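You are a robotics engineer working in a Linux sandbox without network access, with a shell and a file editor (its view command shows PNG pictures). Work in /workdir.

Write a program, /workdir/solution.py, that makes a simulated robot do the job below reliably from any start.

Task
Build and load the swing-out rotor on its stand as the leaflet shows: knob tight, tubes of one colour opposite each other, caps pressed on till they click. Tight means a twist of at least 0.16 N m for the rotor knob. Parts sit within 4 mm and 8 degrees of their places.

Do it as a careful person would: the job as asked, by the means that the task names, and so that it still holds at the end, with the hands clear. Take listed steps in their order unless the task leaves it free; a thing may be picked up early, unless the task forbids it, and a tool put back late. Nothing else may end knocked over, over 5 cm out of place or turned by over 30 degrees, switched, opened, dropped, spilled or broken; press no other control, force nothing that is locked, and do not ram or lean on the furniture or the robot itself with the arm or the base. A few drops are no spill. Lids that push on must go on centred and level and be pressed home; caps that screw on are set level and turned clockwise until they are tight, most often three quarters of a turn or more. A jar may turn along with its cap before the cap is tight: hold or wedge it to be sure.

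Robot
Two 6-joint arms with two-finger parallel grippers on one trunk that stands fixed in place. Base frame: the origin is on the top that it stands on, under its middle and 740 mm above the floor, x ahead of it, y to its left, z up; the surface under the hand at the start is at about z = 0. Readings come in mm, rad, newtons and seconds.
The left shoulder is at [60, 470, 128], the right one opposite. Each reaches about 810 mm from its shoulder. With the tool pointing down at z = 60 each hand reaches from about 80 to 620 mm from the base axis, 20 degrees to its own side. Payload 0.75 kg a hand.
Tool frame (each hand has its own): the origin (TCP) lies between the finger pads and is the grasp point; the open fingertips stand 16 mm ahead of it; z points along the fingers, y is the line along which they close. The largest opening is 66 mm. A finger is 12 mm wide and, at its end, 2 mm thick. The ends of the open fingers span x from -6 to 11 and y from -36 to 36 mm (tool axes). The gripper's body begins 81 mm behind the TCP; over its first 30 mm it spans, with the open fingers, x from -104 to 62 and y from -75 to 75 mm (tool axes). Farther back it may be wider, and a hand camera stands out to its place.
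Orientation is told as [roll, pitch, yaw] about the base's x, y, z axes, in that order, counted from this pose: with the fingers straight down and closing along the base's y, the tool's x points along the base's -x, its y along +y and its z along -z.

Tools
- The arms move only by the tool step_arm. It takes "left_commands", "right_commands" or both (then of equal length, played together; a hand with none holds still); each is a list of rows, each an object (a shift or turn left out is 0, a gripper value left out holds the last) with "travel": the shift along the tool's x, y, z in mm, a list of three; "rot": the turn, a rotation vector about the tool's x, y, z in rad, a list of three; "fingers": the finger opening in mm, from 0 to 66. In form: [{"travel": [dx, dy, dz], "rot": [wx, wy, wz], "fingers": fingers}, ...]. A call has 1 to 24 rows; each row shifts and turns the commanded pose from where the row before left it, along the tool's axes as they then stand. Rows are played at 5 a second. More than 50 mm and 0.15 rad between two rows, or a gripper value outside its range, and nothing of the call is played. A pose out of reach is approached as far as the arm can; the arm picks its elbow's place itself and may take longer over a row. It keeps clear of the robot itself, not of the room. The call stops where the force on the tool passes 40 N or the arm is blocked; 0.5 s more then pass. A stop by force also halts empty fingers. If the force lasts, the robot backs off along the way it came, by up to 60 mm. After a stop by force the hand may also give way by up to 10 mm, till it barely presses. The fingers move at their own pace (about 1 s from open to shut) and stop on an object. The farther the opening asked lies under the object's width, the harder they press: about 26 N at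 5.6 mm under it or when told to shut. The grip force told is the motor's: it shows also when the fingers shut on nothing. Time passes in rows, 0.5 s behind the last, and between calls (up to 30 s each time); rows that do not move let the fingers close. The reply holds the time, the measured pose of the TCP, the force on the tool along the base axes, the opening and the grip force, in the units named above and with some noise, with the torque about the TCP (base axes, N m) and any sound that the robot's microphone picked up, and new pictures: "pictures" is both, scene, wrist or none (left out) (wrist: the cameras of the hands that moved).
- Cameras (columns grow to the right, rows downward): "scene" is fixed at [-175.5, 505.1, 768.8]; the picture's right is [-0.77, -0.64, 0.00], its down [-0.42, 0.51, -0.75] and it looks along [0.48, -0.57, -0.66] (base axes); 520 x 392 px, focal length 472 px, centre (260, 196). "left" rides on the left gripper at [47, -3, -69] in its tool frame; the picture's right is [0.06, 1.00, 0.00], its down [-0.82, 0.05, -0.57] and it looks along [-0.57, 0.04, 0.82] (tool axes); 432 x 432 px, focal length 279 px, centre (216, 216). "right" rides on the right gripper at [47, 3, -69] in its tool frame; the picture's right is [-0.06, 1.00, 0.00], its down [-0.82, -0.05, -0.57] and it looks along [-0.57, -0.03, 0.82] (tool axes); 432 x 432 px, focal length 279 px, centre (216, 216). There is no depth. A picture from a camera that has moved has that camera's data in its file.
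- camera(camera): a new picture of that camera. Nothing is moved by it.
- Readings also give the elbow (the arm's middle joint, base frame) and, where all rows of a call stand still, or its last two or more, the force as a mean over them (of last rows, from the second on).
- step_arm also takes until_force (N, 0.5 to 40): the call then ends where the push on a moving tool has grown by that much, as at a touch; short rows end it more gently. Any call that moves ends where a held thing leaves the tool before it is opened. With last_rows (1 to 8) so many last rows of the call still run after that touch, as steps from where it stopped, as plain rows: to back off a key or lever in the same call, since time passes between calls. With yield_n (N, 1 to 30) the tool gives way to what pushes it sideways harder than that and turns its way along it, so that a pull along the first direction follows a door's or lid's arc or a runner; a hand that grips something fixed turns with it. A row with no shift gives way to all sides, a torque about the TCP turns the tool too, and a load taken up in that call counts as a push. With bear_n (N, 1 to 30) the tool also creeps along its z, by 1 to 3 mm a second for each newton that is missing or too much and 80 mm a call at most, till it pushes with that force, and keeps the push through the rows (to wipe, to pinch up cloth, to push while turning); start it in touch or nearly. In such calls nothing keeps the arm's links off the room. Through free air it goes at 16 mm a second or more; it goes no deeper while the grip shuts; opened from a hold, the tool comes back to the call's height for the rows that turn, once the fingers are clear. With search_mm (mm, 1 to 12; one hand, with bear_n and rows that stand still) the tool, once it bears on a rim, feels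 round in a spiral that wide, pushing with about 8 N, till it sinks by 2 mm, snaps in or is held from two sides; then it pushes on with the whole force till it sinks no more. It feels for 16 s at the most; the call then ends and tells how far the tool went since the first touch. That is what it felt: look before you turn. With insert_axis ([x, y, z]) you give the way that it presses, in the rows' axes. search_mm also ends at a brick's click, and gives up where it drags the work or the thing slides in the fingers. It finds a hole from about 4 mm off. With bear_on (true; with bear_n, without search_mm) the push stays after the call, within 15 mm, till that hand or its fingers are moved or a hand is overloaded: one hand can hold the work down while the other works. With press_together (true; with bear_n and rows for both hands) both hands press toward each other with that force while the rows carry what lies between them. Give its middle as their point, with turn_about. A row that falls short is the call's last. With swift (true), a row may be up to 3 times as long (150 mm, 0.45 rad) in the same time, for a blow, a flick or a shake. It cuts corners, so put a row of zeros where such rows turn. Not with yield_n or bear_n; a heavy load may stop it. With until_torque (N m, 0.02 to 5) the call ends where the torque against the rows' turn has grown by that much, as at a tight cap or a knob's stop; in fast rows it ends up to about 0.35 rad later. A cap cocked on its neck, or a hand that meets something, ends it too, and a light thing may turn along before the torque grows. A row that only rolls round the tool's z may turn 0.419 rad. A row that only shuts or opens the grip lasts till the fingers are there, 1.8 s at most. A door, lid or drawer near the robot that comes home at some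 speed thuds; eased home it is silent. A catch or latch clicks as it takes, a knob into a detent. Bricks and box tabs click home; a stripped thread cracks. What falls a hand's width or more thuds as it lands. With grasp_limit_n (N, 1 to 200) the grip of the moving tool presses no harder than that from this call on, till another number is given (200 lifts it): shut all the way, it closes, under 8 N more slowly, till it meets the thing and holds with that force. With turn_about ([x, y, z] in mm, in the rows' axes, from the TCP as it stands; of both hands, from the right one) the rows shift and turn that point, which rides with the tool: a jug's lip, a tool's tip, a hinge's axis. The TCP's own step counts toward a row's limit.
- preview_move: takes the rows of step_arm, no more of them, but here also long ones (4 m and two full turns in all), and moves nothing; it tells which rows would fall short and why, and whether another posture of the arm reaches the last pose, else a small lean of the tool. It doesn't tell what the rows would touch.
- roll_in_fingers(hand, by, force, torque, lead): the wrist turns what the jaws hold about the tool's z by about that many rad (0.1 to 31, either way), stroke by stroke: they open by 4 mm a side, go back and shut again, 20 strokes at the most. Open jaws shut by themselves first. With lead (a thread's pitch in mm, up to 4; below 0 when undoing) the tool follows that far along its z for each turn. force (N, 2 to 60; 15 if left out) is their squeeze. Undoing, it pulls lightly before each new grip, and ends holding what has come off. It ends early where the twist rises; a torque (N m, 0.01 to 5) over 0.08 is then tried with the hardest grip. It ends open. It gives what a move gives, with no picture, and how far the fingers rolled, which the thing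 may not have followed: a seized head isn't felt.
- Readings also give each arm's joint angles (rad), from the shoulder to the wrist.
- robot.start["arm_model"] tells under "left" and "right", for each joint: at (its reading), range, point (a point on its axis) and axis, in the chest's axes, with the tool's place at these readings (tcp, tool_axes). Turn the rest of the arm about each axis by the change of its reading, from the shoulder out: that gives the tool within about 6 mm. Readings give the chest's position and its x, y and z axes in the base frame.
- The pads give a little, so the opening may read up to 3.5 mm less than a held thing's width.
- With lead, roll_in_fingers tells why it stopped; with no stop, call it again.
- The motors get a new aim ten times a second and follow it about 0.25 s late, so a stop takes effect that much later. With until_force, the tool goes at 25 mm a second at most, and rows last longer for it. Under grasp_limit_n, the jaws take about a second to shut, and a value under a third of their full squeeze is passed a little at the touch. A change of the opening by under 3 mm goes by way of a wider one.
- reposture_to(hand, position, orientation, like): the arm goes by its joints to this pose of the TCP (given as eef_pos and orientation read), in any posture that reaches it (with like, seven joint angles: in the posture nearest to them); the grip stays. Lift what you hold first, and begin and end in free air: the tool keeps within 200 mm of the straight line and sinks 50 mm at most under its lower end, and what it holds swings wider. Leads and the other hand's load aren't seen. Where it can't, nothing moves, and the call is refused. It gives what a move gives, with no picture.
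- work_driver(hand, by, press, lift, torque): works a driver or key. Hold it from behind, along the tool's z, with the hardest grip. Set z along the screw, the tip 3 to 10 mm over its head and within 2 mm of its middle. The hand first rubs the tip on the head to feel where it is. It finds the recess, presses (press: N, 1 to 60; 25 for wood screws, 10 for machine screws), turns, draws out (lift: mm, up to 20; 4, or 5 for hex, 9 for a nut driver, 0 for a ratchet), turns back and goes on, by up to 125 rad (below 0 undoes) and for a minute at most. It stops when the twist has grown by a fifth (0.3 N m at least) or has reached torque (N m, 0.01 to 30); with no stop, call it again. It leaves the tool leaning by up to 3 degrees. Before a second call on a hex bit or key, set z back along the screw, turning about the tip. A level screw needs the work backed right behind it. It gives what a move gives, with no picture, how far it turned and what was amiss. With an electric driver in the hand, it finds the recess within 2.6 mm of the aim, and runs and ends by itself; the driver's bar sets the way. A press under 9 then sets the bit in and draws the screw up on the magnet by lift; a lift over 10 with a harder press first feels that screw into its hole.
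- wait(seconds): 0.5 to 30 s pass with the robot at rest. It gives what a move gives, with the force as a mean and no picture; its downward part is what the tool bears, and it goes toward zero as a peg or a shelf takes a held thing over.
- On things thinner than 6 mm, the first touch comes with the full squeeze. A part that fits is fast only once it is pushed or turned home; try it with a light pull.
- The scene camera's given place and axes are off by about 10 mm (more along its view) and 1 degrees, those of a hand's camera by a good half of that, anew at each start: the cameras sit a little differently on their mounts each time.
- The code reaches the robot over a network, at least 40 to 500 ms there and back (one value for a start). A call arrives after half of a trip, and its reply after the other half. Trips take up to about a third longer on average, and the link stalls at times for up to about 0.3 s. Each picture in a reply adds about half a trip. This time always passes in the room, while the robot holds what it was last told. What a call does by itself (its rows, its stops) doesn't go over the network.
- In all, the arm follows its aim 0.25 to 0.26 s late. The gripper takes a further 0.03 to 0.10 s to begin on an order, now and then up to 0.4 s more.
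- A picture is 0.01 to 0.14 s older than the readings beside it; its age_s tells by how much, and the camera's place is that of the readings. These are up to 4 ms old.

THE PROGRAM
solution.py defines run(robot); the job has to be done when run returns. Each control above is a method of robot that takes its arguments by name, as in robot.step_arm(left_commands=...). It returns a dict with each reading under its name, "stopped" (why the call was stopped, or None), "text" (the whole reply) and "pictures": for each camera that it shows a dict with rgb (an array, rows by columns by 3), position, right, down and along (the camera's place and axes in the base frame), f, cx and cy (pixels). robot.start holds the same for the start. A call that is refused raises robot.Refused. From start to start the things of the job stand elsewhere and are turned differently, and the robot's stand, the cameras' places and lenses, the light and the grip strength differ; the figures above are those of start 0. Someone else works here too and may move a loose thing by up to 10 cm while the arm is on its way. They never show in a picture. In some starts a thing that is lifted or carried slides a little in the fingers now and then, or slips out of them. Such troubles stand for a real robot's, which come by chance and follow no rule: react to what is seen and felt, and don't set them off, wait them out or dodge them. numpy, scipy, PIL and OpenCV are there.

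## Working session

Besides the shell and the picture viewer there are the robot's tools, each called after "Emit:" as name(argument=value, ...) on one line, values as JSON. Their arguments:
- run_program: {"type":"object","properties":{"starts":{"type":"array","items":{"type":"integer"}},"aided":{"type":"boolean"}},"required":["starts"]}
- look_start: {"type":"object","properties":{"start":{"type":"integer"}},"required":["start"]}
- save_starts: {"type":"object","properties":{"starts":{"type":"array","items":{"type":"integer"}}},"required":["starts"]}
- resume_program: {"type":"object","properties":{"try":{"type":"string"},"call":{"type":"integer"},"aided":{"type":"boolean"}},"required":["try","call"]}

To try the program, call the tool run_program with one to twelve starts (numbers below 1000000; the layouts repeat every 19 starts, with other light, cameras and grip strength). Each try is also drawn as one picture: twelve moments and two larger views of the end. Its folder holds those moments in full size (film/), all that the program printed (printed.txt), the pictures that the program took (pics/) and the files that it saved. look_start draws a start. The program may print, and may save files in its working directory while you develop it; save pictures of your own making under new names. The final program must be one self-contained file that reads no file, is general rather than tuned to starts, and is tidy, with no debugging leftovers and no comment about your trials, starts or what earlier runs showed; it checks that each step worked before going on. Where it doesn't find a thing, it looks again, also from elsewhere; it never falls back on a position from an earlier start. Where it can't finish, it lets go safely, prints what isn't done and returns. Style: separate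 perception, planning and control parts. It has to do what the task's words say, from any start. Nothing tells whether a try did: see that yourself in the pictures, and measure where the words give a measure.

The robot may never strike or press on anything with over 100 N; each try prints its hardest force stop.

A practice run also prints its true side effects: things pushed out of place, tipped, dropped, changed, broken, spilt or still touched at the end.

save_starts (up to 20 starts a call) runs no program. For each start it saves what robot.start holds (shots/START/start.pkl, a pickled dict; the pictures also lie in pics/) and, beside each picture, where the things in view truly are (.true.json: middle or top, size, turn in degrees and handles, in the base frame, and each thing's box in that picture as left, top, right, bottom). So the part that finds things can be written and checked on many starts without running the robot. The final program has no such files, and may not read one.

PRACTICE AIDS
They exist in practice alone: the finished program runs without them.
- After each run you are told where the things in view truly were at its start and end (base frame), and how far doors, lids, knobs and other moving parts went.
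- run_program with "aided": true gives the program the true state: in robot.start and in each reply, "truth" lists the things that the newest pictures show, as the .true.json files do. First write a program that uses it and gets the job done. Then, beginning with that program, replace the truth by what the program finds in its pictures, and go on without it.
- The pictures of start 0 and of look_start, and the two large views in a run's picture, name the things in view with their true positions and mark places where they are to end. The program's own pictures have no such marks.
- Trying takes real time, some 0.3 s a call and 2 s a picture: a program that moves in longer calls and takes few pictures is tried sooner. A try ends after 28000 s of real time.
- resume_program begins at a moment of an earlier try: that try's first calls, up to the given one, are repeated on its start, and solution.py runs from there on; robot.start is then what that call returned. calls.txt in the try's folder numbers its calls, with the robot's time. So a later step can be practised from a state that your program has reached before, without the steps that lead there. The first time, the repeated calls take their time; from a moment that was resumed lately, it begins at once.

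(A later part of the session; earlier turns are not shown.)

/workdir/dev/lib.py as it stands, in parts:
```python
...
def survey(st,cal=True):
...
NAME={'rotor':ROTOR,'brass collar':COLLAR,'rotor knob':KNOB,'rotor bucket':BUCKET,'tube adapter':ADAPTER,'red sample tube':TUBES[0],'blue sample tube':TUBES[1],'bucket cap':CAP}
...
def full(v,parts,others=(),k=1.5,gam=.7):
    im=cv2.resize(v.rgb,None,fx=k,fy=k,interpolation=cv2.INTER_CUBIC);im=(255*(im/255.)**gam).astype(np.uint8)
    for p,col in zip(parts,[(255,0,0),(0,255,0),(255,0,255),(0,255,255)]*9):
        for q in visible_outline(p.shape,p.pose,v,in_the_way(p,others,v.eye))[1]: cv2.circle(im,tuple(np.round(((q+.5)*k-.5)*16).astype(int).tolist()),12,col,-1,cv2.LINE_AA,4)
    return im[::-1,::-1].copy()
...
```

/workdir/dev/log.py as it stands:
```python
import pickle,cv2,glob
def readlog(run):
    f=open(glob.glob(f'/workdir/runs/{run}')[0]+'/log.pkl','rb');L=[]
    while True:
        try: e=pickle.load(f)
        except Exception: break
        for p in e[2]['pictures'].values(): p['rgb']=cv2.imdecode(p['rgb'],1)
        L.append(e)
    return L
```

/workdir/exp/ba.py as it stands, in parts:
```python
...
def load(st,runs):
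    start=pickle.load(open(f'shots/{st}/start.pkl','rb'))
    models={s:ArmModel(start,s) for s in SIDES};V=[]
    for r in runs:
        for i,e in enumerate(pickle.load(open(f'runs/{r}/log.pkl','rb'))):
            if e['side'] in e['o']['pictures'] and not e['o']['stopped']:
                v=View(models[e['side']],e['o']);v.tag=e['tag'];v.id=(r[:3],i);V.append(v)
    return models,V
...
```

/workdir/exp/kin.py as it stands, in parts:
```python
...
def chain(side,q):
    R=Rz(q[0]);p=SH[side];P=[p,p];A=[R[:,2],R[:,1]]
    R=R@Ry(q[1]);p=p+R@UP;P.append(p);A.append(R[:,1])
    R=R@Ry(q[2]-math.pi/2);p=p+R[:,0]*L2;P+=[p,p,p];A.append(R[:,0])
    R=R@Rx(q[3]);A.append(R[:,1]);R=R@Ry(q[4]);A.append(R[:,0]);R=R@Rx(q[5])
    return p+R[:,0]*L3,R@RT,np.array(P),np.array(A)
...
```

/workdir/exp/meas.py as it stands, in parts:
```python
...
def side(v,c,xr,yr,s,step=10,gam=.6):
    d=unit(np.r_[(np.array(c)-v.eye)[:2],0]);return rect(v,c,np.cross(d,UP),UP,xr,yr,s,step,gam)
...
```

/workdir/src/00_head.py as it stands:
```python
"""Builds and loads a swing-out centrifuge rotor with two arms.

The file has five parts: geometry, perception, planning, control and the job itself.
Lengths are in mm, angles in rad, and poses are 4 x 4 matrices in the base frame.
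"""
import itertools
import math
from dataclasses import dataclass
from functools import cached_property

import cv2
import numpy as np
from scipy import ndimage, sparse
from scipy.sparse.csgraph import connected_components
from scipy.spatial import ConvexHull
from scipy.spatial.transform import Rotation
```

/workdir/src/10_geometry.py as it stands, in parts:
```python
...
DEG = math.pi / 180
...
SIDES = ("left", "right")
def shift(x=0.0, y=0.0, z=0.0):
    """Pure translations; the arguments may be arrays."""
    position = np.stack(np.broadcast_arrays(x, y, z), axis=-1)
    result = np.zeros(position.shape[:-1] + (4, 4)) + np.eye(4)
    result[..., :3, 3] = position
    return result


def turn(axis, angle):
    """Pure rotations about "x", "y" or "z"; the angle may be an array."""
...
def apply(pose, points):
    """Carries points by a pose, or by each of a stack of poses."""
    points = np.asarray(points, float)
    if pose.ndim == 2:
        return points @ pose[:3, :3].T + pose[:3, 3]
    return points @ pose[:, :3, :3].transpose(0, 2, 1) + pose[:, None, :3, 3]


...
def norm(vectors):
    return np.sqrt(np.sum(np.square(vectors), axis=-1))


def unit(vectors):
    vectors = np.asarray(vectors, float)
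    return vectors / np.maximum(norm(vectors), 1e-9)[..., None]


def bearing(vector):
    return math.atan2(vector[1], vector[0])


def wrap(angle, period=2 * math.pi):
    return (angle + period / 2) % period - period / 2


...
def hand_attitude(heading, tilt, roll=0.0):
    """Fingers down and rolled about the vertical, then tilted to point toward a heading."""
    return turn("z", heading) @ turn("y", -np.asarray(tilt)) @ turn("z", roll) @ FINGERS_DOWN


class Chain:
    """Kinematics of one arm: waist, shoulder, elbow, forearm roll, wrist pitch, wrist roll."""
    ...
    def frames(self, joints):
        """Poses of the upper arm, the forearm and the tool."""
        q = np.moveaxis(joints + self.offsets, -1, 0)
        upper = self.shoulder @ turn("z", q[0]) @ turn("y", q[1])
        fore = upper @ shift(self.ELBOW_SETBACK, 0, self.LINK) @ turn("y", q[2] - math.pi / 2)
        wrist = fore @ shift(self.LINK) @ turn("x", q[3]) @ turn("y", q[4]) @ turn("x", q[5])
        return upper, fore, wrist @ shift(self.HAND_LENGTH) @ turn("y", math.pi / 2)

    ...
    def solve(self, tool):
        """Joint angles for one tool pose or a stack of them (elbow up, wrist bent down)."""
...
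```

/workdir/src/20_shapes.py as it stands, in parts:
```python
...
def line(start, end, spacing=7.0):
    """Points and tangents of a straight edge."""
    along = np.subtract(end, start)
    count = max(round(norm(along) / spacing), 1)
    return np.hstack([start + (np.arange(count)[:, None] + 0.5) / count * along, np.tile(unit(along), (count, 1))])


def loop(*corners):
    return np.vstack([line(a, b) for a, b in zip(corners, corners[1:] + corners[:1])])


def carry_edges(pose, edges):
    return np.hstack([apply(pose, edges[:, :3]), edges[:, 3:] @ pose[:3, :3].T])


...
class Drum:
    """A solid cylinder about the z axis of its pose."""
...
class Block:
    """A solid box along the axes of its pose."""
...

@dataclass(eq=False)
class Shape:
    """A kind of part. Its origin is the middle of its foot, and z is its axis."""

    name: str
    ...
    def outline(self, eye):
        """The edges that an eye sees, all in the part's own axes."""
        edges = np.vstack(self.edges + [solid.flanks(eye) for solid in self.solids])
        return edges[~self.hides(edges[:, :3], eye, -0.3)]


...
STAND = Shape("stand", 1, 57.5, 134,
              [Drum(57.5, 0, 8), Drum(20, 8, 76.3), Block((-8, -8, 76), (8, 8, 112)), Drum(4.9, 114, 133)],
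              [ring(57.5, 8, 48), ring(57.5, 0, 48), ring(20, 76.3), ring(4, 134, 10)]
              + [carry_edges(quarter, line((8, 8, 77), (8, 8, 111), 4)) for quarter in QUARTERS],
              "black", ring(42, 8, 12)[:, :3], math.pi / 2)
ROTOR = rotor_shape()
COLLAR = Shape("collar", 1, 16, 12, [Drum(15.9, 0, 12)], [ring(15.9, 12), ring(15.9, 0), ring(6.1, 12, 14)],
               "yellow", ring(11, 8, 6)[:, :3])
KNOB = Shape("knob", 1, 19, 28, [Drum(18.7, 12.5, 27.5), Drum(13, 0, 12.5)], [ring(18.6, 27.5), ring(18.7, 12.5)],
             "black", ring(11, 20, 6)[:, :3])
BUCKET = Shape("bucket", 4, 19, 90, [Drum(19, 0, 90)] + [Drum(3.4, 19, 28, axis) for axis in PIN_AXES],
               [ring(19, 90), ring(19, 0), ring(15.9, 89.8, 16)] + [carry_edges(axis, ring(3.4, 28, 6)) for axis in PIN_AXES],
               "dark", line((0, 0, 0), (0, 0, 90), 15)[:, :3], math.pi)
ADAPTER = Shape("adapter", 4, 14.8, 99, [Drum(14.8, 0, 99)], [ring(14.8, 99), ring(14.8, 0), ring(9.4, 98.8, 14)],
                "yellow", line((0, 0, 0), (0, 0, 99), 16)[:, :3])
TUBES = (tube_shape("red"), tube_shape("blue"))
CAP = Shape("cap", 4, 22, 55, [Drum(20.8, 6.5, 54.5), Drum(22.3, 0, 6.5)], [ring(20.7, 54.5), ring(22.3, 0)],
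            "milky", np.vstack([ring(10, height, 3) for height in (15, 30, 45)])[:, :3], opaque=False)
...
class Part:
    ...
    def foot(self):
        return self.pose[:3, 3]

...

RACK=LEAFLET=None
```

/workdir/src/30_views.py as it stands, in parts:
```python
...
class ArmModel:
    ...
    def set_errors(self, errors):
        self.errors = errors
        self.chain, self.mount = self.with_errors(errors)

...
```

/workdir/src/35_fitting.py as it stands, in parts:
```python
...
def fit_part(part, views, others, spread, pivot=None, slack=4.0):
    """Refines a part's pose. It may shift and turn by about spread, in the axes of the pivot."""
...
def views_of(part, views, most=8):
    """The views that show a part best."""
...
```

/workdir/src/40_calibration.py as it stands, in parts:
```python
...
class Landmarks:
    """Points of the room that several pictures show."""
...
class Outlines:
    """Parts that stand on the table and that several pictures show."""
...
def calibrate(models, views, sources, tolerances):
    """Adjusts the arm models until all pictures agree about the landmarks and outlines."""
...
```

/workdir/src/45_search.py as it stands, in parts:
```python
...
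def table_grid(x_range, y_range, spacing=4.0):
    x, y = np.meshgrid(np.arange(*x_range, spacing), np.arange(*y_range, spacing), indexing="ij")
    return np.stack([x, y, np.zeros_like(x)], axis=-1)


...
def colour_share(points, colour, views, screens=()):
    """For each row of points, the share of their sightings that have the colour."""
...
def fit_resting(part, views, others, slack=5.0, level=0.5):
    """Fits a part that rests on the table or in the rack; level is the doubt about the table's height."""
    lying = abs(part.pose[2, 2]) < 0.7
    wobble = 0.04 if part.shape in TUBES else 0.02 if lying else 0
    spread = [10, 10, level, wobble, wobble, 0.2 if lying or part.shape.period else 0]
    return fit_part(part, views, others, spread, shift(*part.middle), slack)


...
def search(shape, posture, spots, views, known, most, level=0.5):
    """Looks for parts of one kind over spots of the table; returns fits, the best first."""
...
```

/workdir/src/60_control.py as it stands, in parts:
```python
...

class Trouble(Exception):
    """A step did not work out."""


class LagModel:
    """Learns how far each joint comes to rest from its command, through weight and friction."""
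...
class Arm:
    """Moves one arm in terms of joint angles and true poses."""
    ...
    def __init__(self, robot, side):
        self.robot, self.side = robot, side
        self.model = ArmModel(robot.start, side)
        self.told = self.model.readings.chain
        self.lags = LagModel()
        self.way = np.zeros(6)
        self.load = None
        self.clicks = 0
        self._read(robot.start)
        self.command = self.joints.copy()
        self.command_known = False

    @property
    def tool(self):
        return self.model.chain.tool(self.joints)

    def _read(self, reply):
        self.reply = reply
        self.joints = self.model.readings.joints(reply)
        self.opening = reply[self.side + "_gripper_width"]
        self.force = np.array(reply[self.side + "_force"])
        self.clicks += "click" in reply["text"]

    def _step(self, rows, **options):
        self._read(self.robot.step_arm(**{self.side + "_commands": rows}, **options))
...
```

View /workdir/v/m.jpg

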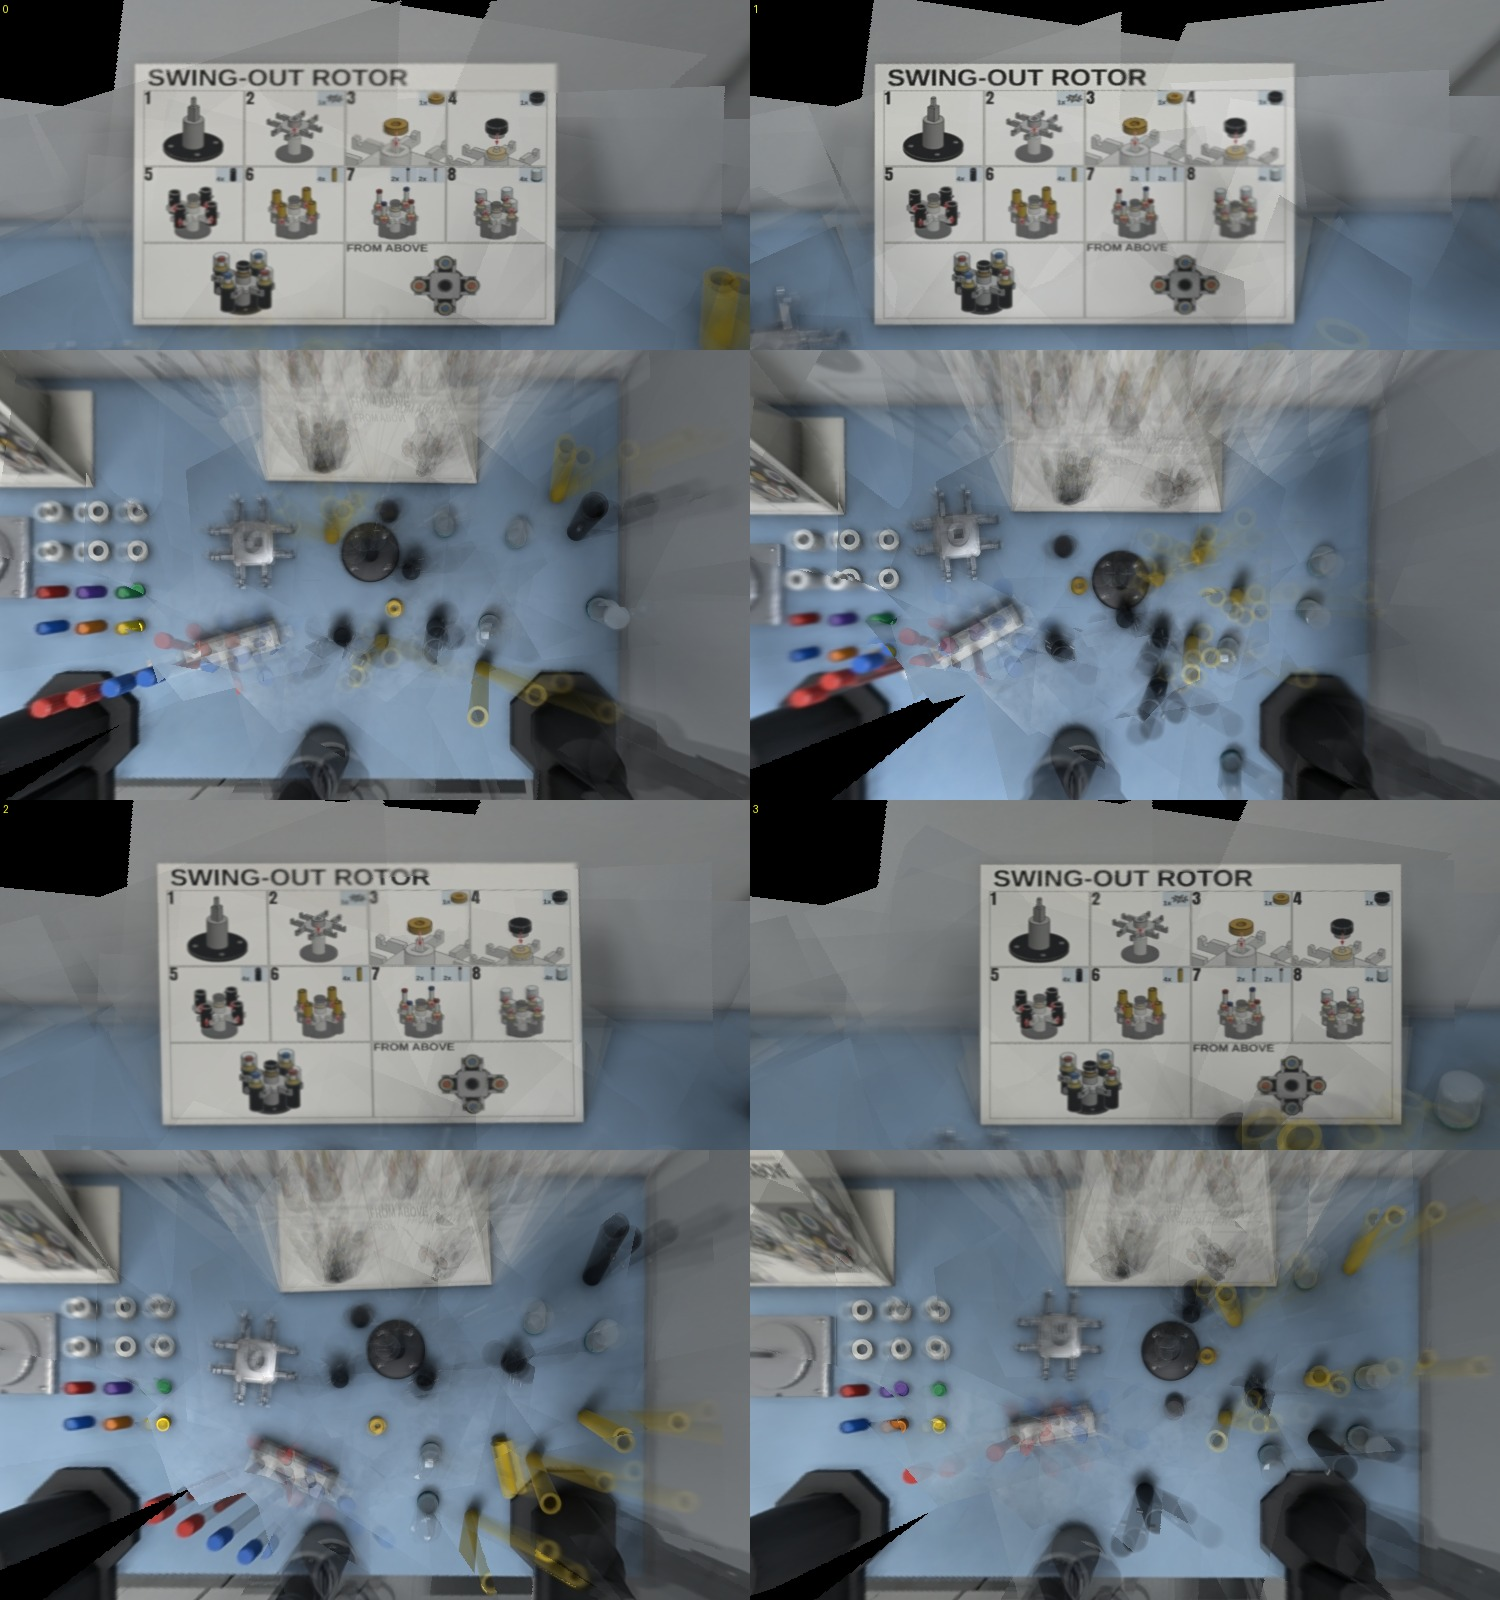

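```bash
cd /workdir; python - <<'E'
s=open('src/20_shapes.py').read().replace('RACK=LEAFLET=None\n','')
s=s.replace('''

@dataclass(eq=False)
class Part''','''RACK = Shape("rack", 1, 90, 50, [Block((-85, -20, 0), (85, 20, 50))],
             [loop((-85, -20, 50), (85, -20, 50), (85, 20, 50), (-85, 20, 50))], "grey", line((-84, 14, 50), (84, 14, 50), 28)[:, :3], math.pi)
LEAFLET_SLANT = turn("y", 30 * DEG)
LEAFLET = Shape("leaflet", 1, 340, 266, [Block((0, -210, 0), (100, 210, 307), LEAFLET_SLANT)],
                [carry_edges(LEAFLET_SLANT, loop((0, -210, 7), (0, 210, 7), (0, 210, 307), (0, -210, 307)))],
                "grey", apply(LEAFLET_SLANT, line((0, -240, 100), (0, 240, 100), 80)[:, :3]), 2 * math.pi)
WALL = Shape("wall", 2, 3000, 1500, [Block((0, -2000, 0), (1000, 2000, 1500))], [], "grey", [], opaque=False)


@dataclass(eq=False)
class Part''')
open('src/20_shapes.py','w').write(s)
s=open('src/45_search.py').read()
s+='''def find_leaflet(stand, landmarks, views):
    """The leaflet leans behind the stand and carries most of the landmarks."""
    printed = landmarks[(landmarks[:, 0] > stand.foot[0] + 60) & (np.abs(landmarks[:, 1] - stand.foot[1]) < 250)]
    guess = shift(np.median(printed @ LEAFLET_SLANT[:3, 0]) / LEAFLET_SLANT[0, 0], stand.foot[1])
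    fits = [fit_part(Part(LEAFLET, guess @ shift(y=aside)), views, [], [5, 30, 0, 0, 0, 0.05], slack=12)
            for aside in (-36, -18, 0, 18, 36)]
    return Part(LEAFLET, max(fits, key=lambda fit: fit.support).pose)


def find_walls(leaflet, views):
    """The walls behind the leaflet and to its right begin where the table's colour ends."""
    walls = []
    for heading, span in ((0, (-420, -230)), (-90, (-300, 60))):
        frame = leaflet.pose @ turn("z", heading * DEG)
        strips = table_grid((0, 800), span, 4)[:, ::4]
        share = colour_share(apply(frame, strips), "table", views, [leaflet])
        walls.append(Part(WALL, frame @ shift(strips[np.argmax(np.cumsum(share - 0.35)), 0, 0])))
    return walls


def find_rack(tubes, views):
    feet = np.array([tube.foot for tube in tubes])
    along = np.linalg.svd(feet - feet.mean(axis=0))[2][0]
    rack = Part(RACK, shift(*feet.mean(axis=0)[:2]) @ turn("z", bearing(along)))
    rack.pose = fit_resting(rack, views_of(rack, views), tubes).pose
    return rack


'''
open('src/45_search.py','w').write(s)
E
cat > /tmp/a.py <<'E'
exec(open('/workdir/dev/lib.py').read())
for st in range(int(sys.argv[1]),19,2):
    t=time.time();M,V,P,T=survey(st);lm=Landmarks(V);K=[];o=f'{st:2}'
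    G=table_grid((-70,700),(-720,400)).reshape(-1,3)
    def go(sh,level):
        global o
        F=search(sh,'upright',G,V,K,sh.number+2,level);F.sort(key=lambda f:-f.support*f.score[1]);n=sh.number
        o+=f' |{sh.name[:3]}'+''.join(f' {F[i].support*100:.0f}/{F[i].score[0]*100:.0f}/{F[i].score[1]*100:.0f}' if i<len(F) else ' -' for i in (n-1,n))
        K.extend(Part(sh,f.pose) for f in F[:n] if f.support*f.score[1]>.3)
    go(STAND,5);G=G[G[:,1]<K[0].foot[1]+430];K.append(find_leaflet(K[0],P,V));K+=find_walls(K[1],V)
    for sh in (ADAPTER,BUCKET,ROTOR): go(sh,5)
    calibrate(list(M.values()),V,[lm,Outlines(V,[p for p in K if p.shape not in (LEAFLET,WALL)],K)],(3,2,1,.5,.5))
    for sh in TUBES: go(sh,.5)
    K.append(find_rack([p for p in K if p.shape in TUBES],V))
    for sh in (COLLAR,KNOB,CAP): go(sh,.5)
    S=K[0].foot;o+=f' {time.time()-t:.0f}s'
    miss=[t['name'] for t in T if min([norm(p.middle-t['centre']) for p in K if p.shape is NAME[t['name']]]+[99])>10]
    print(o,miss,flush=True);pickle.dump(({s:M[s].errors for s in SIDES},[v.jitter for v in V],[(p.shape.name,p.pose) for p in K]),open(f'exp/k{st}.pkl','wb'))
E
export OMP_NUM_THREADS=1; (python /tmp/a.py 0 & python /tmp/a.py 1; wait) | sort -n
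```

```text
 0 |sta 81/40/74 33/12/80 |ada 77/61/95 33/17/71 |buc 61/35/85 - |rot 77/29/85 - |red 62/26/83 - |blu 76/49/96 - |col 81/60/96 - |kno 76/53/98 38/20/94 |cap 62/36/84 - 14s []
 1 |sta 80/37/88 30/19/95 |ada 76/54/92 28/12/51 |buc 63/40/95 29/11/95 |rot 85/34/82 - |red 73/30/91 - |blu 78/47/95 - |col 88/63/87 - |kno 78/49/95 40/20/94 |cap - - 14s []
 2 |sta 80/39/80 41/14/72 |ada 83/62/87 31/17/78 |buc 70/41/90 32/11/84 |rot 82/32/79 - |red 75/41/95 - |blu 75/49/96 - |col 93/57/94 - |kno 87/51/94 35/18/90 |cap 74/36/77 - 14s []
 3 |sta 78/37/77 39/15/77 |ada 82/47/89 34/13/62 |buc 68/42/95 45/12/82 |rot 85/25/80 - |red 80/39/97 - |blu 83/34/71 - |col 90/70/97 - |kno 76/55/98 40/19/94 |cap 68/22/62 - 14s []
 4 |sta 82/45/79 33/12/94 |ada 72/50/87 31/19/89 |buc 40/13/94 - |rot 85/36/89 - |red 75/43/94 - |blu 78/41/95 - |col 83/36/79 43/12/48 |kno 76/53/96 42/21/85 |cap 66/30/74 - 15s ['rotor bucket']
 5 |sta 77/38/71 30/20/94 |ada 74/54/93 47/16/66 |buc 73/43/88 - |rot 80/23/85 - |red 71/38/95 - |blu 73/28/71 - |col 72/46/93 32/13/73 |kno 75/59/98 50/20/91 |cap 70/32/73 - 15s []
 6 |sta 81/43/85 38/14/91 |ada 78/61/91 40/21/90 |buc 78/31/81 - |rot 85/23/73 - |red 82/42/96 - |blu 80/36/71 - |col 89/54/98 - |kno 91/41/97 47/18/94 |cap 80/41/82 - 15s []
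 7 |sta 72/35/76 26/17/95 |ada 79/51/78 - |buc 73/40/90 28/11/95 |rot 78/23/67 - |red 74/48/96 - |blu 78/40/83 - |col 88/60/88 - |kno 89/66/99 36/19/94 |cap - - 14s []
 8 |sta 80/36/67 27/21/95 |ada 68/48/95 35/14/91 |buc 62/42/96 - |rot 79/42/94 - |red 73/22/83 63/21/83 |blu 69/38/94 - |col 87/55/91 - |kno 74/44/94 40/18/90 |cap 60/22/61 - 13s []
 9 |sta 82/34/79 40/11/68 |ada 40/19/92 38/17/71 |buc 69/53/96 31/12/67 |rot 80/37/89 - |red 77/43/95 - |blu 79/31/71 - |col 89/66/99 50/24/96 |kno 86/66/99 41/22/94 |cap 65/36/88 - 15s ['tube adapter']
10 |sta 77/39/81 29/17/95 |ada 71/50/96 37/10/64 |buc 65/41/94 - |rot 79/29/80 - |red 75/47/97 - |blu 79/44/90 - |col 88/65/99 - |kno 84/58/96 38/22/94 |cap 76/32/74 - 15s []
11 |sta 81/38/86 30/15/95 |ada 78/60/95 41/24/91 |buc 77/34/85 - |rot 85/23/82 - |red 81/42/97 - |blu 81/41/98 - |col 90/62/98 - |kno 78/53/97 36/19/91 |cap 74/19/62 - 14s []
12 |sta 80/39/76 33/17/95 |ada 71/47/95 39/15/90 |buc 73/36/92 34/11/94 |rot 84/27/90 - |red 81/42/88 - |blu 83/43/98 - |col 89/49/78 47/10/45 |kno 83/63/99 47/23/94 |cap 76/40/73 - 15s []
13 |sta 84/43/87 30/16/95 |ada 74/44/78 42/13/81 |buc 68/39/85 35/11/95 |rot 84/31/79 - |red 79/35/96 - |blu 79/43/96 - |col 91/58/93 - |kno 76/52/98 42/25/94 |cap 65/11/47 - 14s []
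14 |sta 80/37/71 30/17/95 |ada 80/50/88 34/15/73 |buc 61/35/93 30/12/95 |rot 81/32/87 - |red 69/34/86 - |blu 80/32/71 - |col 89/78/99 - |kno 78/49/98 33/16/95 |cap 75/34/70 - 14s []
15 |sta 77/36/85 28/16/94 |ada 72/58/94 47/17/89 |buc 68/44/95 31/11/95 |rot 79/27/90 - |red 72/41/96 - |blu 76/44/98 - |col 86/62/86 - |kno 78/42/98 40/21/94 |cap 61/35/79 - 17s []
16 |sta 80/42/85 33/17/95 |ada 76/63/98 35/20/96 |buc 73/45/88 44/10/79 |rot 77/24/91 - |red 79/44/84 - |blu 76/36/87 - |col 90/57/80 - |kno 85/56/99 44/17/94 |cap 75/30/63 - 16s []
17 |sta 84/39/85 31/17/95 |ada 83/51/91 44/15/66 |buc 69/48/94 31/11/95 |rot 82/23/74 - |red 77/40/95 - |blu 79/36/97 - |col 92/67/91 0/14/91 |kno 87/64/99 45/22/94 |cap 77/28/66 - 16s []
18 |sta 80/36/78 33/16/81 |ada 79/55/91 35/18/71 |buc 73/39/93 31/10/95 |rot 84/23/93 - |red 81/38/93 - |blu 72/42/96 - |col 93/47/92 - |kno 83/42/91 49/21/94 |cap 77/35/75 26/10/50 15s []
```

```bash
cd /workdir; cat > src/25_body.py <<'E'
# ======================================================================================
# Geometry: the robot's body
# ======================================================================================

WIDE_OPEN = 66.0

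# Balls (x, y, z, radius) that cover the links, with room to spare everywhere but at the fingers.
FINGER_BALLS = np.array([(1, 1, 14, 2), (6, 1, 14, 2), (-0.5, 3, 7, 3.5), (6.5, 3, 7, 3.5), (-2, 4.5, -1, 5.5), (7, 4.5, -1, 5.5),
                         (-5, 7, -12, 8), (9, 7, -12, 8), (-9, 9, -25, 11), (11, 9, -25, 11),
                         (-15, 12, -41, 14), (15, 12, -41, 14), (-17, 13, -60, 17), (17, 13, -60, 17)])
HAND_BALLS = np.array([(x, y, -87, 23) for x in (-17, 12) for y in (-62, -31, 0, 31, 62)]
                      + [(-95, 0, -112, 38), (-55, 0, -115, 35), (50, 0, -82, 22), (0, 0, -120, 40),
                         (0, 0, -155, 46), (0, 0, -200, 42)])
FOREARM_BALLS = np.array([(x, 0, 0, 40) for x in range(45, 300, 45)])
UPPER_ARM_BALLS = np.array([(0, 0, z, 38) for z in (70, 130, 190, 240)]
                           + [(x, y, z, r) for x, z, r in ((10, 285, 30), (60, 300, 34)) for y in (-30, 30)])
TRUNK = Shape("trunk", 1, 600, 900,
              [Drum(55, 0, 110), Drum(32, 0, 900)]
              + [Drum(radius, 0, height, shift(60, y)) for y in (-470, 470) for radius, height in ((102, 22), (68, 160))]
              + [Block((-200, y - 100, 0), (60, y + 100, 22)) for y in (-470, 470)]
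              + [Block((-200, y - 60, 0), (60, y + 60, 80)) for y in (-470, 470)], [], "dark", [])


@dataclass
class Balls:
    centres: np.ndarray
    radii: np.ndarray

    def hides(self, points, eye):
        along = points - eye
        share = np.clip((self.centres - eye) @ along.T / np.sum(along**2, axis=1), 0, 1)
        return np.any(norm(eye + share[..., None] * along - self.centres[:, None]) < self.radii[:, None], axis=0)

    def distance(self, points):
        return np.min(cdist(points, self.centres) - self.radii, axis=1)


def arm_balls(chain, joints, opening):
    """The balls of an arm in one posture, or in each of a stack of postures."""
    upper, fore, tool = chain.frames(joints)
    finger = FINGER_BALLS + [0, opening / 2, 0, 0]
    links = [(tool, finger), (tool, finger * [1, -1, 1, 1]), (tool, HAND_BALLS), (fore, FOREARM_BALLS), (upper, UPPER_ARM_BALLS)]
    return Balls(np.concatenate([apply(frame, balls[:, :3]) for frame, balls in links], axis=-2),
                 np.concatenate([balls[:, 3] for _, balls in links]))


def skin(shape):
    """Points all over the outside of a part."""
    return np.vstack([shape.outline(np.array(eye))[::5, :3] for eye in ((400, 0, -200), (-200, 350, 200), (-200, -350, 0))])


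E
sed -i 's/^from scipy.spatial import ConvexHull/from scipy.spatial.distance import cdist/; s/import connected_components/import connected_components, dijkstra/; s/from scipy import ndimage, sparse/from scipy import sparse/' src/00_head.py
cat > src/50_planning.py <<'E'
# ======================================================================================
# Planning
# ======================================================================================

class Trouble(Exception):
    """A step did not work out."""


@dataclass
class Handling:
    """How a kind of part is gripped and mounted."""

    width: float  # between the fingers
    pinches: tuple  # heights on the part at which it may be pinched, the best first
    entry: float  # how far above its place it begins to slide in
    hover: float  # how far above its place it is clear of everything
    most_tilt: float = 60 * DEG


HANDLING = {
    ROTOR: Handling(38, (24,), 37, 70, 50 * DEG),
    COLLAR: Handling(32, (10.5,), 20, 32, 40 * DEG),
    KNOB: Handling(37.5, (19,), 8, 22, 0),
    BUCKET: Handling(38, (80, 85), 75, 88),
    ADAPTER: Handling(29.6, (89,), 80, 92),
    CAP: Handling(41.6, (38,), 9, 58, 40 * DEG),
    **{shape: Handling(21, (114,), 96, 108, 70 * DEG) for shape in TUBES},
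}
PINCH_POINT = np.array([2.5, 0, 8])
HEADINGS = np.arange(24) * 15 * DEG
STANDOFF = 60.0


def grasps_for(shape):
    """Tool poses in a part's axes, by kind of grasp and heading, and each kind's drawback."""
    handling = HANDLING[shape]
    pinch_point = PINCH_POINT * [shape is not KNOB, 1, 1]
    grasps, drawbacks = [], []
    for rank, height in enumerate(handling.pinches):
        for tilt in np.arange(-handling.most_tilt, handling.most_tilt + 0.01, 10 * DEG):
            grasps.append(shift(z=height) @ hand_attitude(HEADINGS, tilt) @ shift(*-pinch_point))
            drawbacks.append(rank + (tilt / (30 * DEG)) ** 2 + 0.3 * (tilt < -0.01))
    return np.array(grasps), np.array(drawbacks)


@dataclass
class Transfer:
    """A way to take a part to a goal."""

    arm: "Arm"
    part: Part
    grasp: np.ndarray  # the tool's pose in the part's axes
    goal: np.ndarray
    cost: float


class Planner:
    """Chooses grasps, viewpoints and paths that keep the arms clear of everything."""

    ROOMY = 30.0

    def __init__(self, things, arms):
        self.things, self.arms = things, arms
        self.chance = np.random.default_rng(0)

    def partner(self, arm):
        return next(other for other in self.arms if other is not arm)

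    def gaps(self, points, radii, ignore=(), extra=()):
        """How far balls stay from the room, as far as it matters."""
        gaps = np.minimum(points[..., 2] - radii, self.ROOMY)
        radii = np.broadcast_to(radii, gaps.shape)
        for thing in self.things:
            if thing not in ignore:
                near = norm(points - thing.middle) - radii < thing.size + self.ROOMY
                if near.any():
                    gaps[near] = np.minimum(gaps[near], thing.distance(points[near]) - radii[near])
        for balls in extra:
            gaps = np.minimum(gaps, balls.distance(points.reshape(-1, 3)).reshape(gaps.shape) - radii)
        return gaps

    def clearance(self, arm, postures, extra=()):
        """How far an arm, with what it holds, stays from the room in each posture."""
        balls = arm_balls(arm.model.chain, postures, arm.opening)
        gaps = self.gaps(balls.centres, balls.radii, [arm.load], extra).min(axis=1)
        if arm.load:
            points = apply(arm.model.chain.tool(postures) @ arm.hold, skin(arm.load.shape))
            gaps = np.minimum(gaps, self.gaps(points, 2.0, [arm.load], extra).min(axis=1))
        return gaps

    def pose_costs(self, arm, tools, opening, ignore):
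        """How awkward each tool pose is; infinite where it is out of reach or blocked."""
        postures = arm.model.chain.solve(tools)
        slack = Chain.slack(postures)
        costs = np.full(len(tools), np.inf)
        able = slack > 0.03
        balls = arm_balls(arm.model.chain, postures[able], opening)
        gaps = self.gaps(balls.centres, balls.radii, ignore) / (0.4 + 0.05 * balls.radii)
        tight = np.maximum(gaps.min(axis=1), 1e-3)
        costs[able] = np.where(tight > 1, 1.5 / tight, np.inf) + 0.04 / slack[able] + 0.1 * postures[able, 3] ** 2
        return costs

    def visit_costs(self, arm, part, tools, rise):
        """How awkward it is to come to each grasp along the fingers and to leave it straight up."""
        flat = tools.reshape(-1, 4, 4)
        width = HANDLING[part.shape].width
        costs = np.zeros(len(flat))
        for back, up, opening in ((0, rise, width), (0, 0, width + 16), (0, 0, width), (0, rise / 2, width),
                                  (STANDOFF / 2, 0, width + 16), (STANDOFF, 0, WIDE_OPEN)):
            able = np.isfinite(costs)
            costs[able] += self.pose_costs(arm, shift(z=up) @ flat[able] @ shift(z=-back), opening, [part]) / 2
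        return costs.reshape(tools.shape[:-2])

    def transfers(self, part, goal, hover):
        """The best way for each arm to take an upright part to a goal, the cheapest first."""
        grasps, drawbacks = grasps_for(part.shape)
        spins = np.arange(0, len(HEADINGS), max(round(part.shape.period / HEADINGS[1]), 1))
        found = []
        for arm in self.arms:
            taking = self.visit_costs(arm, part, part.pose @ grasps, lift_for(part)) + drawbacks[:, None]
            if np.isfinite(taking).any():
                leaving = self.visit_costs(arm, part, goal @ grasps, hover)
                costs = np.array([taking + np.roll(leaving, -spin, axis=1) for spin in spins])
                spin, kind, heading = np.unravel_index(costs.argmin(), costs.shape)
                found.append(Transfer(arm, part, grasps[kind, heading], goal @ turn("z", HEADINGS[spins[spin]]), costs.min()))
        return sorted((way for way in found if np.isfinite(way.cost)), key=lambda way: way.cost)

    def path(self, arm, goal):
        """Postures that lead an arm to the goal posture."""
        extra = [self.partner(arm).balls]
        ends = np.array([arm.joints, goal])
        at_ends = self.clearance(arm, ends, extra)
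        for margin, count in ((24, 80), (16, 200), (8, 400)):
            nodes = np.vstack([ends, self.waypoints(arm, ends, count, margin, extra)])
            lengths = cdist(nodes * JOINT_LEVERS, nodes * JOINT_LEVERS) + 30
            checked = set()
            for _ in range(150):
                before = dijkstra(lengths, indices=0, return_predecessors=True)[1]
                route = [1]
                while route[0] > 0:
                    route.insert(0, before[route[0]])
                if route[0] < 0:
                    break
                for leg in set(zip(route, route[1:])) - checked:
                    postures = np.linspace(*nodes[list(leg)], int(lengths[leg] / 10))
                    needed = np.min(at_ends - 1 + 0.15 * cdist(postures * JOINT_LEVERS, ends * JOINT_LEVERS), axis=1)
                    if np.any(self.clearance(arm, postures, extra) < np.minimum(needed, margin)):
                        lengths[leg] = 0
                        break
                    checked.add(leg)
                else:
                    return nodes[route[1:]]
        raise Trouble(f"there is no clear way for the {arm.side} arm")

    def waypoints(self, arm, ends, count, margin, extra):
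        """Clear postures above and beside the direct way between two postures."""
        shares = np.clip(self.chance.uniform(-0.3, 1.3, (count, 1)), 0, 1)
        aside = self.chance.normal(0, 1, (2, count)) * self.chance.uniform(0, 120, count)
        direct = ends[0] + shares * (ends[1] - ends[0])
        postures = arm.model.chain.solve(shift(*aside, self.chance.uniform(0, 200, count)) @ arm.model.chain.tool(direct))
        postures = np.clip(postures, Chain.LOWER + 0.05, Chain.UPPER - 0.05)
        return postures[self.clearance(arm, postures, extra) >= margin]

    def viewpoints(self, arm, targets, distance, elevation, busy=(), ignore=(), earlier=()):
        """Postures from which an arm's camera sees points well, each with its cost, the best first."""
        middle = targets.mean(axis=0)
        heading, steepness, away = (axis.ravel() for axis in np.meshgrid(
            HEADINGS, np.arange(15, 90, 10) * DEG, distance * np.array([0.85, 1, 1.2, 1.45, 1.8])))
        sight = turn("y", -BEST_SIGHT)[:3, 2]
        tools = (shift(*middle) @ hand_attitude(heading, math.pi / 2 - steepness - BEST_SIGHT)
                 @ shift(*(-arm.model.mount[:3, 3] - away[:, None] * sight).T))
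        postures = arm.model.chain.solve(tools)
        eyes = (tools @ arm.model.mount)[:, :3, 3]
        costs = 4 * np.abs(np.log(away / distance)) + ((steepness - elevation) / (25 * DEG)) ** 2 + 0.3 * postures[:, 3] ** 2
        costs += norm((postures - arm.joints) * JOINT_LEVERS) / 1000
        for eye in earlier:
            costs += 6 * np.exp(-(norm(unit(eyes - middle) - unit(eye - middle)) / 0.5) ** 2)
        able = np.flatnonzero(Chain.slack(postures) > 0.08)
        able = able[self.clearance(arm, postures[able], busy) > 22]
        screens = [thing for thing in self.things if thing.shape.opaque and thing not in ignore] + list(busy)
        able = able[np.argsort(costs[able])[:40]]
        for index in able:
            costs[index] += 8 * np.mean(np.any([screen.hides(targets, eyes[index]) for screen in screens], axis=0))
        return [(costs[index], postures[index]) for index in able[np.argsort(costs[able])]]


JOINT_LEVERS = np.array([420, 420, 320, 130, 200, 90])
BEST_SIGHT = 22 * DEG  # from the fingers' line to the middle of the part of the picture that they leave free


def lift_for(part):
    return 62.0 if part.shape in TUBES else 30.0


# Where each part belongs, in the axes of what carries it.
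ROTOR_PLACE = shift(z=76.3)
COLLAR_PLACE = shift(z=38)
KNOB_PLACE = shift(z=12)
BUCKET_PLACES = QUARTERS @ shift(71.7, 0, 13.4 - PIN_HEIGHT)
ADAPTER_PLACE = shift(z=3)
TUBE_PLACE = shift(z=3)
CAP_PLACE = shift(z=81)


E
python - <<'E'
s=open('/workdir/src/60_control.py').read()
s=s.replace('''class Trouble(Exception):
    """A step did not work out."""


''','').replace('''        self.load = None
''','''        self.load = None  # the part in the fingers
        self.hold = np.eye(4)  # its pose in tool axes
''').replace('''    def _read(self''','''    @property
    def balls(self):
        return arm_balls(self.model.chain, self.joints, self.opening)

    def _read(self''')
open('/workdir/src/60_control.py','w').write(s)
E
cat >> dev/lib.py <<'E'
SH={s.name:s for s in (STAND,ROTOR,COLLAR,KNOB,BUCKET,ADAPTER,CAP,RACK,LEAFLET,WALL,TRUNK)+TUBES}
class Fake:
    def __init__(s,st): s.start=pickle.load(open(f'shots/{st}/start.pkl','rb'))
def world(st):
    E,J,K=pickle.load(open(f'exp/k{st}.pkl','rb'));r=Fake(st);A=[Arm(r,s) for s in SIDES]
    for a in A: a.model.set_errors(E[a.side])
    return A,[Part(SH[n],p) for n,p in K]+[Part(TRUNK,np.eye(4))]
E
cat > /tmp/a.py <<'E'
exec(open('/workdir/dev/lib.py').read())
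def d(ws): return '/'.join(f"{w.arm.side[0]}{np.sign(-w.grasp[2,0])*math.acos(-w.grasp[2,2])/DEG:.0f}" for w in ws[:1]) or '--'
for st in range(int(sys.argv[1]),19,2):
    t=time.time();A,K=world(st);pl=Planner(K,A);S=K[0];of=lambda sh:[p for p in K if p.shape is sh]
    o=f'{st:2} S{S.foot[:2].round()} y{wrap(bearing(S.pose[:3,0]),math.pi/2)/DEG:.0f} w{K[2].foot[0]-S.foot[0]:.0f},{K[3].foot[1]-S.foot[1]:.0f} near:'
    near=[p for p in K if p.shape in HANDLING and norm((p.foot-S.foot)[:2])<125]
    o+=''.join(p.shape.name[0:2] for p in near)
    for p in near: K.remove(p)
    R=of(ROTOR)[0];g=S.pose@ROTOR_PLACE;o+=' ro '+d(pl.transfers(R,g,70));R.pose=g
    for sh,g in ((COLLAR,g@COLLAR_PLACE),(KNOB,g@COLLAR_PLACE@KNOB_PLACE)):
        for p in of(sh): o+=' '+sh.name[:2]+' '+d(pl.transfers(p,g,HANDLING[sh].hover));p.pose=g
    B=shift(*R.foot)@turn('z',wrap(bearing(S.pose[:3,0]),math.pi/2))@BUCKET_PLACES
    for shs,dz in (((BUCKET,),0),((ADAPTER,),10),(TUBES,6),((CAP,),81)):
        P=[p for sh in shs for p in of(sh)];o+=' |'+shs[0].name[:2]
        if shs is TUBES: P.sort(key=lambda p:-p.foot[1])
        for p in P:
            r=[d(pl.transfers(p,b@shift(z=dz),HANDLING[p.shape].hover)) for b in B]
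            if '--' in r or p is P[0] or (shs is TUBES and p is P[1]): o+=' '+','.join(r)
        for p,b in zip(P,B): p.pose=b@shift(z=3 if dz==10 else dz)
    print(o,f'{time.time()-t:.0f}s',flush=True)
E
export OMP_NUM_THREADS=1; (python /tmp/a.py 0 & python /tmp/a.py 1; wait) | sort -n
```

```text
 0 S[351. -90.] y1 w352,-494 near:buknca ro -- co -- |bu --,--,--,-- --,--,--,-- --,--,--,-- |ad --,--,--,-- --,--,--,-- --,--,--,-- --,--,--,-- |re --,--,--,-- --,--,--,-- --,--,--,-- --,--,--,-- |ca --,--,--,-- --,--,--,-- --,--,--,-- 2s
 1 S[344. -88.] y0 w340,-496 near:adbu ro -- co -- kn -- |bu --,--,--,-- --,--,--,-- --,--,--,-- |ad --,--,--,-- --,--,--,-- --,--,--,-- |re --,--,--,-- --,--,--,-- --,--,--,-- --,--,--,-- |ca --,--,--,-- --,--,--,-- --,--,--,-- 2s
 2 S[394. -90.] y0 w351,-496 near:adbucokn ro -- |bu --,--,--,-- --,--,--,-- --,--,--,-- |ad --,--,--,-- --,--,--,-- --,--,--,-- |re --,--,--,-- --,--,--,-- --,--,--,-- --,--,--,-- |ca --,--,--,-- --,--,--,-- --,--,--,-- --,--,--,-- 2s
 3 S[ 396. -143.] y-1 w335,-490 near:adadbu ro -- co -- kn -- |bu --,--,--,-- --,--,--,-- --,--,--,-- |ad --,--,--,-- --,--,--,-- |re --,--,--,-- --,--,--,-- --,--,--,-- --,--,--,-- |ca --,--,--,-- --,--,--,-- --,--,--,-- --,--,--,-- 2s
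 4 S[ 297. -143.] y-1 w351,-495 near:adbuca ro -- co -- kn -- |bu --,--,--,-- --,--,--,-- --,--,--,-- |ad --,--,--,-- --,--,--,-- --,--,--,-- |re --,--,--,-- --,--,--,-- --,--,--,-- --,--,--,-- |ca --,--,--,-- --,--,--,-- --,--,--,-- 2s
 5 S[347. -91.] y1 w344,-494 near:bu ro -- co -- kn -- |bu --,--,--,-- --,--,--,-- --,--,--,-- |ad --,--,--,-- --,--,--,-- --,--,--,-- --,--,--,-- |re --,--,--,-- --,--,--,-- --,--,--,-- --,--,--,-- |ca --,--,--,-- --,--,--,-- --,--,--,-- --,--,--,-- 2s
 6 S[ 398. -140.] y-0 w332,-487 near:bubuca ro -- co -- kn -- |bu --,--,--,-- --,--,--,-- |ad --,--,--,-- --,--,--,-- --,--,--,-- --,--,--,-- |re --,--,--,-- --,--,--,-- --,--,--,-- --,--,--,-- |ca --,--,--,-- --,--,--,-- --,--,--,-- 2s
 7 S[339. -90.] y1 w347,-495 near:adbuco ro -- kn -- |bu --,--,--,-- --,--,--,-- --,--,--,-- |ad --,--,--,-- --,--,--,-- --,--,--,-- |re --,--,--,-- --,--,--,-- --,--,--,-- --,--,--,-- |ca --,--,--,-- --,--,--,-- --,--,--,-- 2s
 8 S[299. -88.] y0 w343,-492 near:bucoca ro -- kn -- |bu --,--,--,-- --,--,--,-- --,--,--,-- |ad --,--,--,-- --,--,--,-- --,--,--,-- --,--,--,-- |re --,--,--,-- --,--,--,-- --,--,--,-- --,--,--,-- |ca --,--,--,-- --,--,--,-- --,--,--,-- 2s
 9 S[ 400. -142.] y-0 w332,-489 near:bukn ro -- co -- |bu --,--,--,-- --,--,--,-- --,--,--,-- |ad --,--,--,-- --,--,--,-- --,--,--,-- --,--,--,-- |re --,--,--,-- --,--,--,-- --,--,--,-- --,--,--,-- |ca --,--,--,-- --,--,--,-- --,--,--,-- --,--,--,-- 2s
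10 S[394. -89.] y-0 w348,-494 near:bubuco ro -- kn -- |bu --,--,--,-- --,--,--,-- |ad --,--,--,-- --,--,--,-- --,--,--,-- --,--,--,-- |re --,--,--,-- --,--,--,-- --,--,--,-- --,--,--,-- |ca --,--,--,-- --,--,--,-- --,--,--,-- --,--,--,-- 2s
11 S[ 393. -137.] y0 w349,-496 near:bubu ro -- co -- kn -- |bu --,--,--,-- --,--,--,-- |ad --,--,--,-- --,--,--,-- --,--,--,-- --,--,--,-- |re --,--,--,-- --,--,--,-- --,--,--,-- --,--,--,-- |ca --,--,--,-- --,--,--,-- --,--,--,-- --,--,--,-- 2s
12 S[ 399. -136.] y1 w338,-490 near:buknca ro -- co -- |bu --,--,--,-- --,--,--,-- --,--,--,-- |ad --,--,--,-- --,--,--,-- --,--,--,-- --,--,--,-- |re --,--,--,-- --,--,--,-- --,--,--,-- --,--,--,-- |ca --,--,--,-- --,--,--,-- --,--,--,-- 2s
13 S[ 397. -190.] y0 w347,-496 near:bucokn ro -- |bu --,--,--,-- --,--,--,-- --,--,--,-- |ad --,--,--,-- --,--,--,-- --,--,--,-- --,--,--,-- |re --,--,--,-- --,--,--,-- --,--,--,-- --,--,--,-- |ca --,--,--,-- --,--,--,-- --,--,--,-- --,--,--,-- 2s
14 S[347. -88.] y0 w351,-497 near:adadadcoknca ro -- |bu --,--,--,-- --,--,--,-- --,--,--,-- --,--,--,-- |ad --,--,--,-- |re --,--,--,-- --,--,--,-- --,--,--,-- --,--,--,-- |ca --,--,--,-- --,--,--,-- --,--,--,-- 2s
15 S[ 399. -138.] y-1 w363,-500 near:bubu ro -- co -- kn -- |bu --,--,--,-- --,--,--,-- |ad --,--,--,-- --,--,--,-- --,--,--,-- --,--,--,-- |re --,--,--,-- --,--,--,-- --,--,--,-- --,--,--,-- |ca --,--,--,-- --,--,--,-- --,--,--,-- --,--,--,-- 2s
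16 S[ 399. -143.] y-0 w343,-492 near:adadknca ro -- co -- |bu --,--,--,-- --,--,--,-- --,--,--,-- --,--,--,-- |ad --,--,--,-- --,--,--,-- |re --,--,--,-- --,--,--,-- --,--,--,-- --,--,--,-- |ca --,--,--,-- --,--,--,-- --,--,--,-- 2s
17 S[401. -91.] y-0 w342,-493 near:kn ro -- co -- |bu --,--,--,-- --,--,--,-- --,--,--,-- --,--,--,-- |ad --,--,--,-- --,--,--,-- --,--,--,-- --,--,--,-- |re --,--,--,-- --,--,--,-- --,--,--,-- --,--,--,-- |ca --,--,--,-- --,--,--,-- --,--,--,-- --,--,--,-- 2s
18 S[348. -88.] y0 w337,-491 near:adbubu ro -- co -- kn -- |bu --,--,--,-- --,--,--,-- |ad --,--,--,-- --,--,--,-- --,--,--,-- |re --,--,--,-- --,--,--,-- --,--,--,-- --,--,--,-- |ca --,--,--,-- --,--,--,-- --,--,--,-- --,--,--,-- 2s
```

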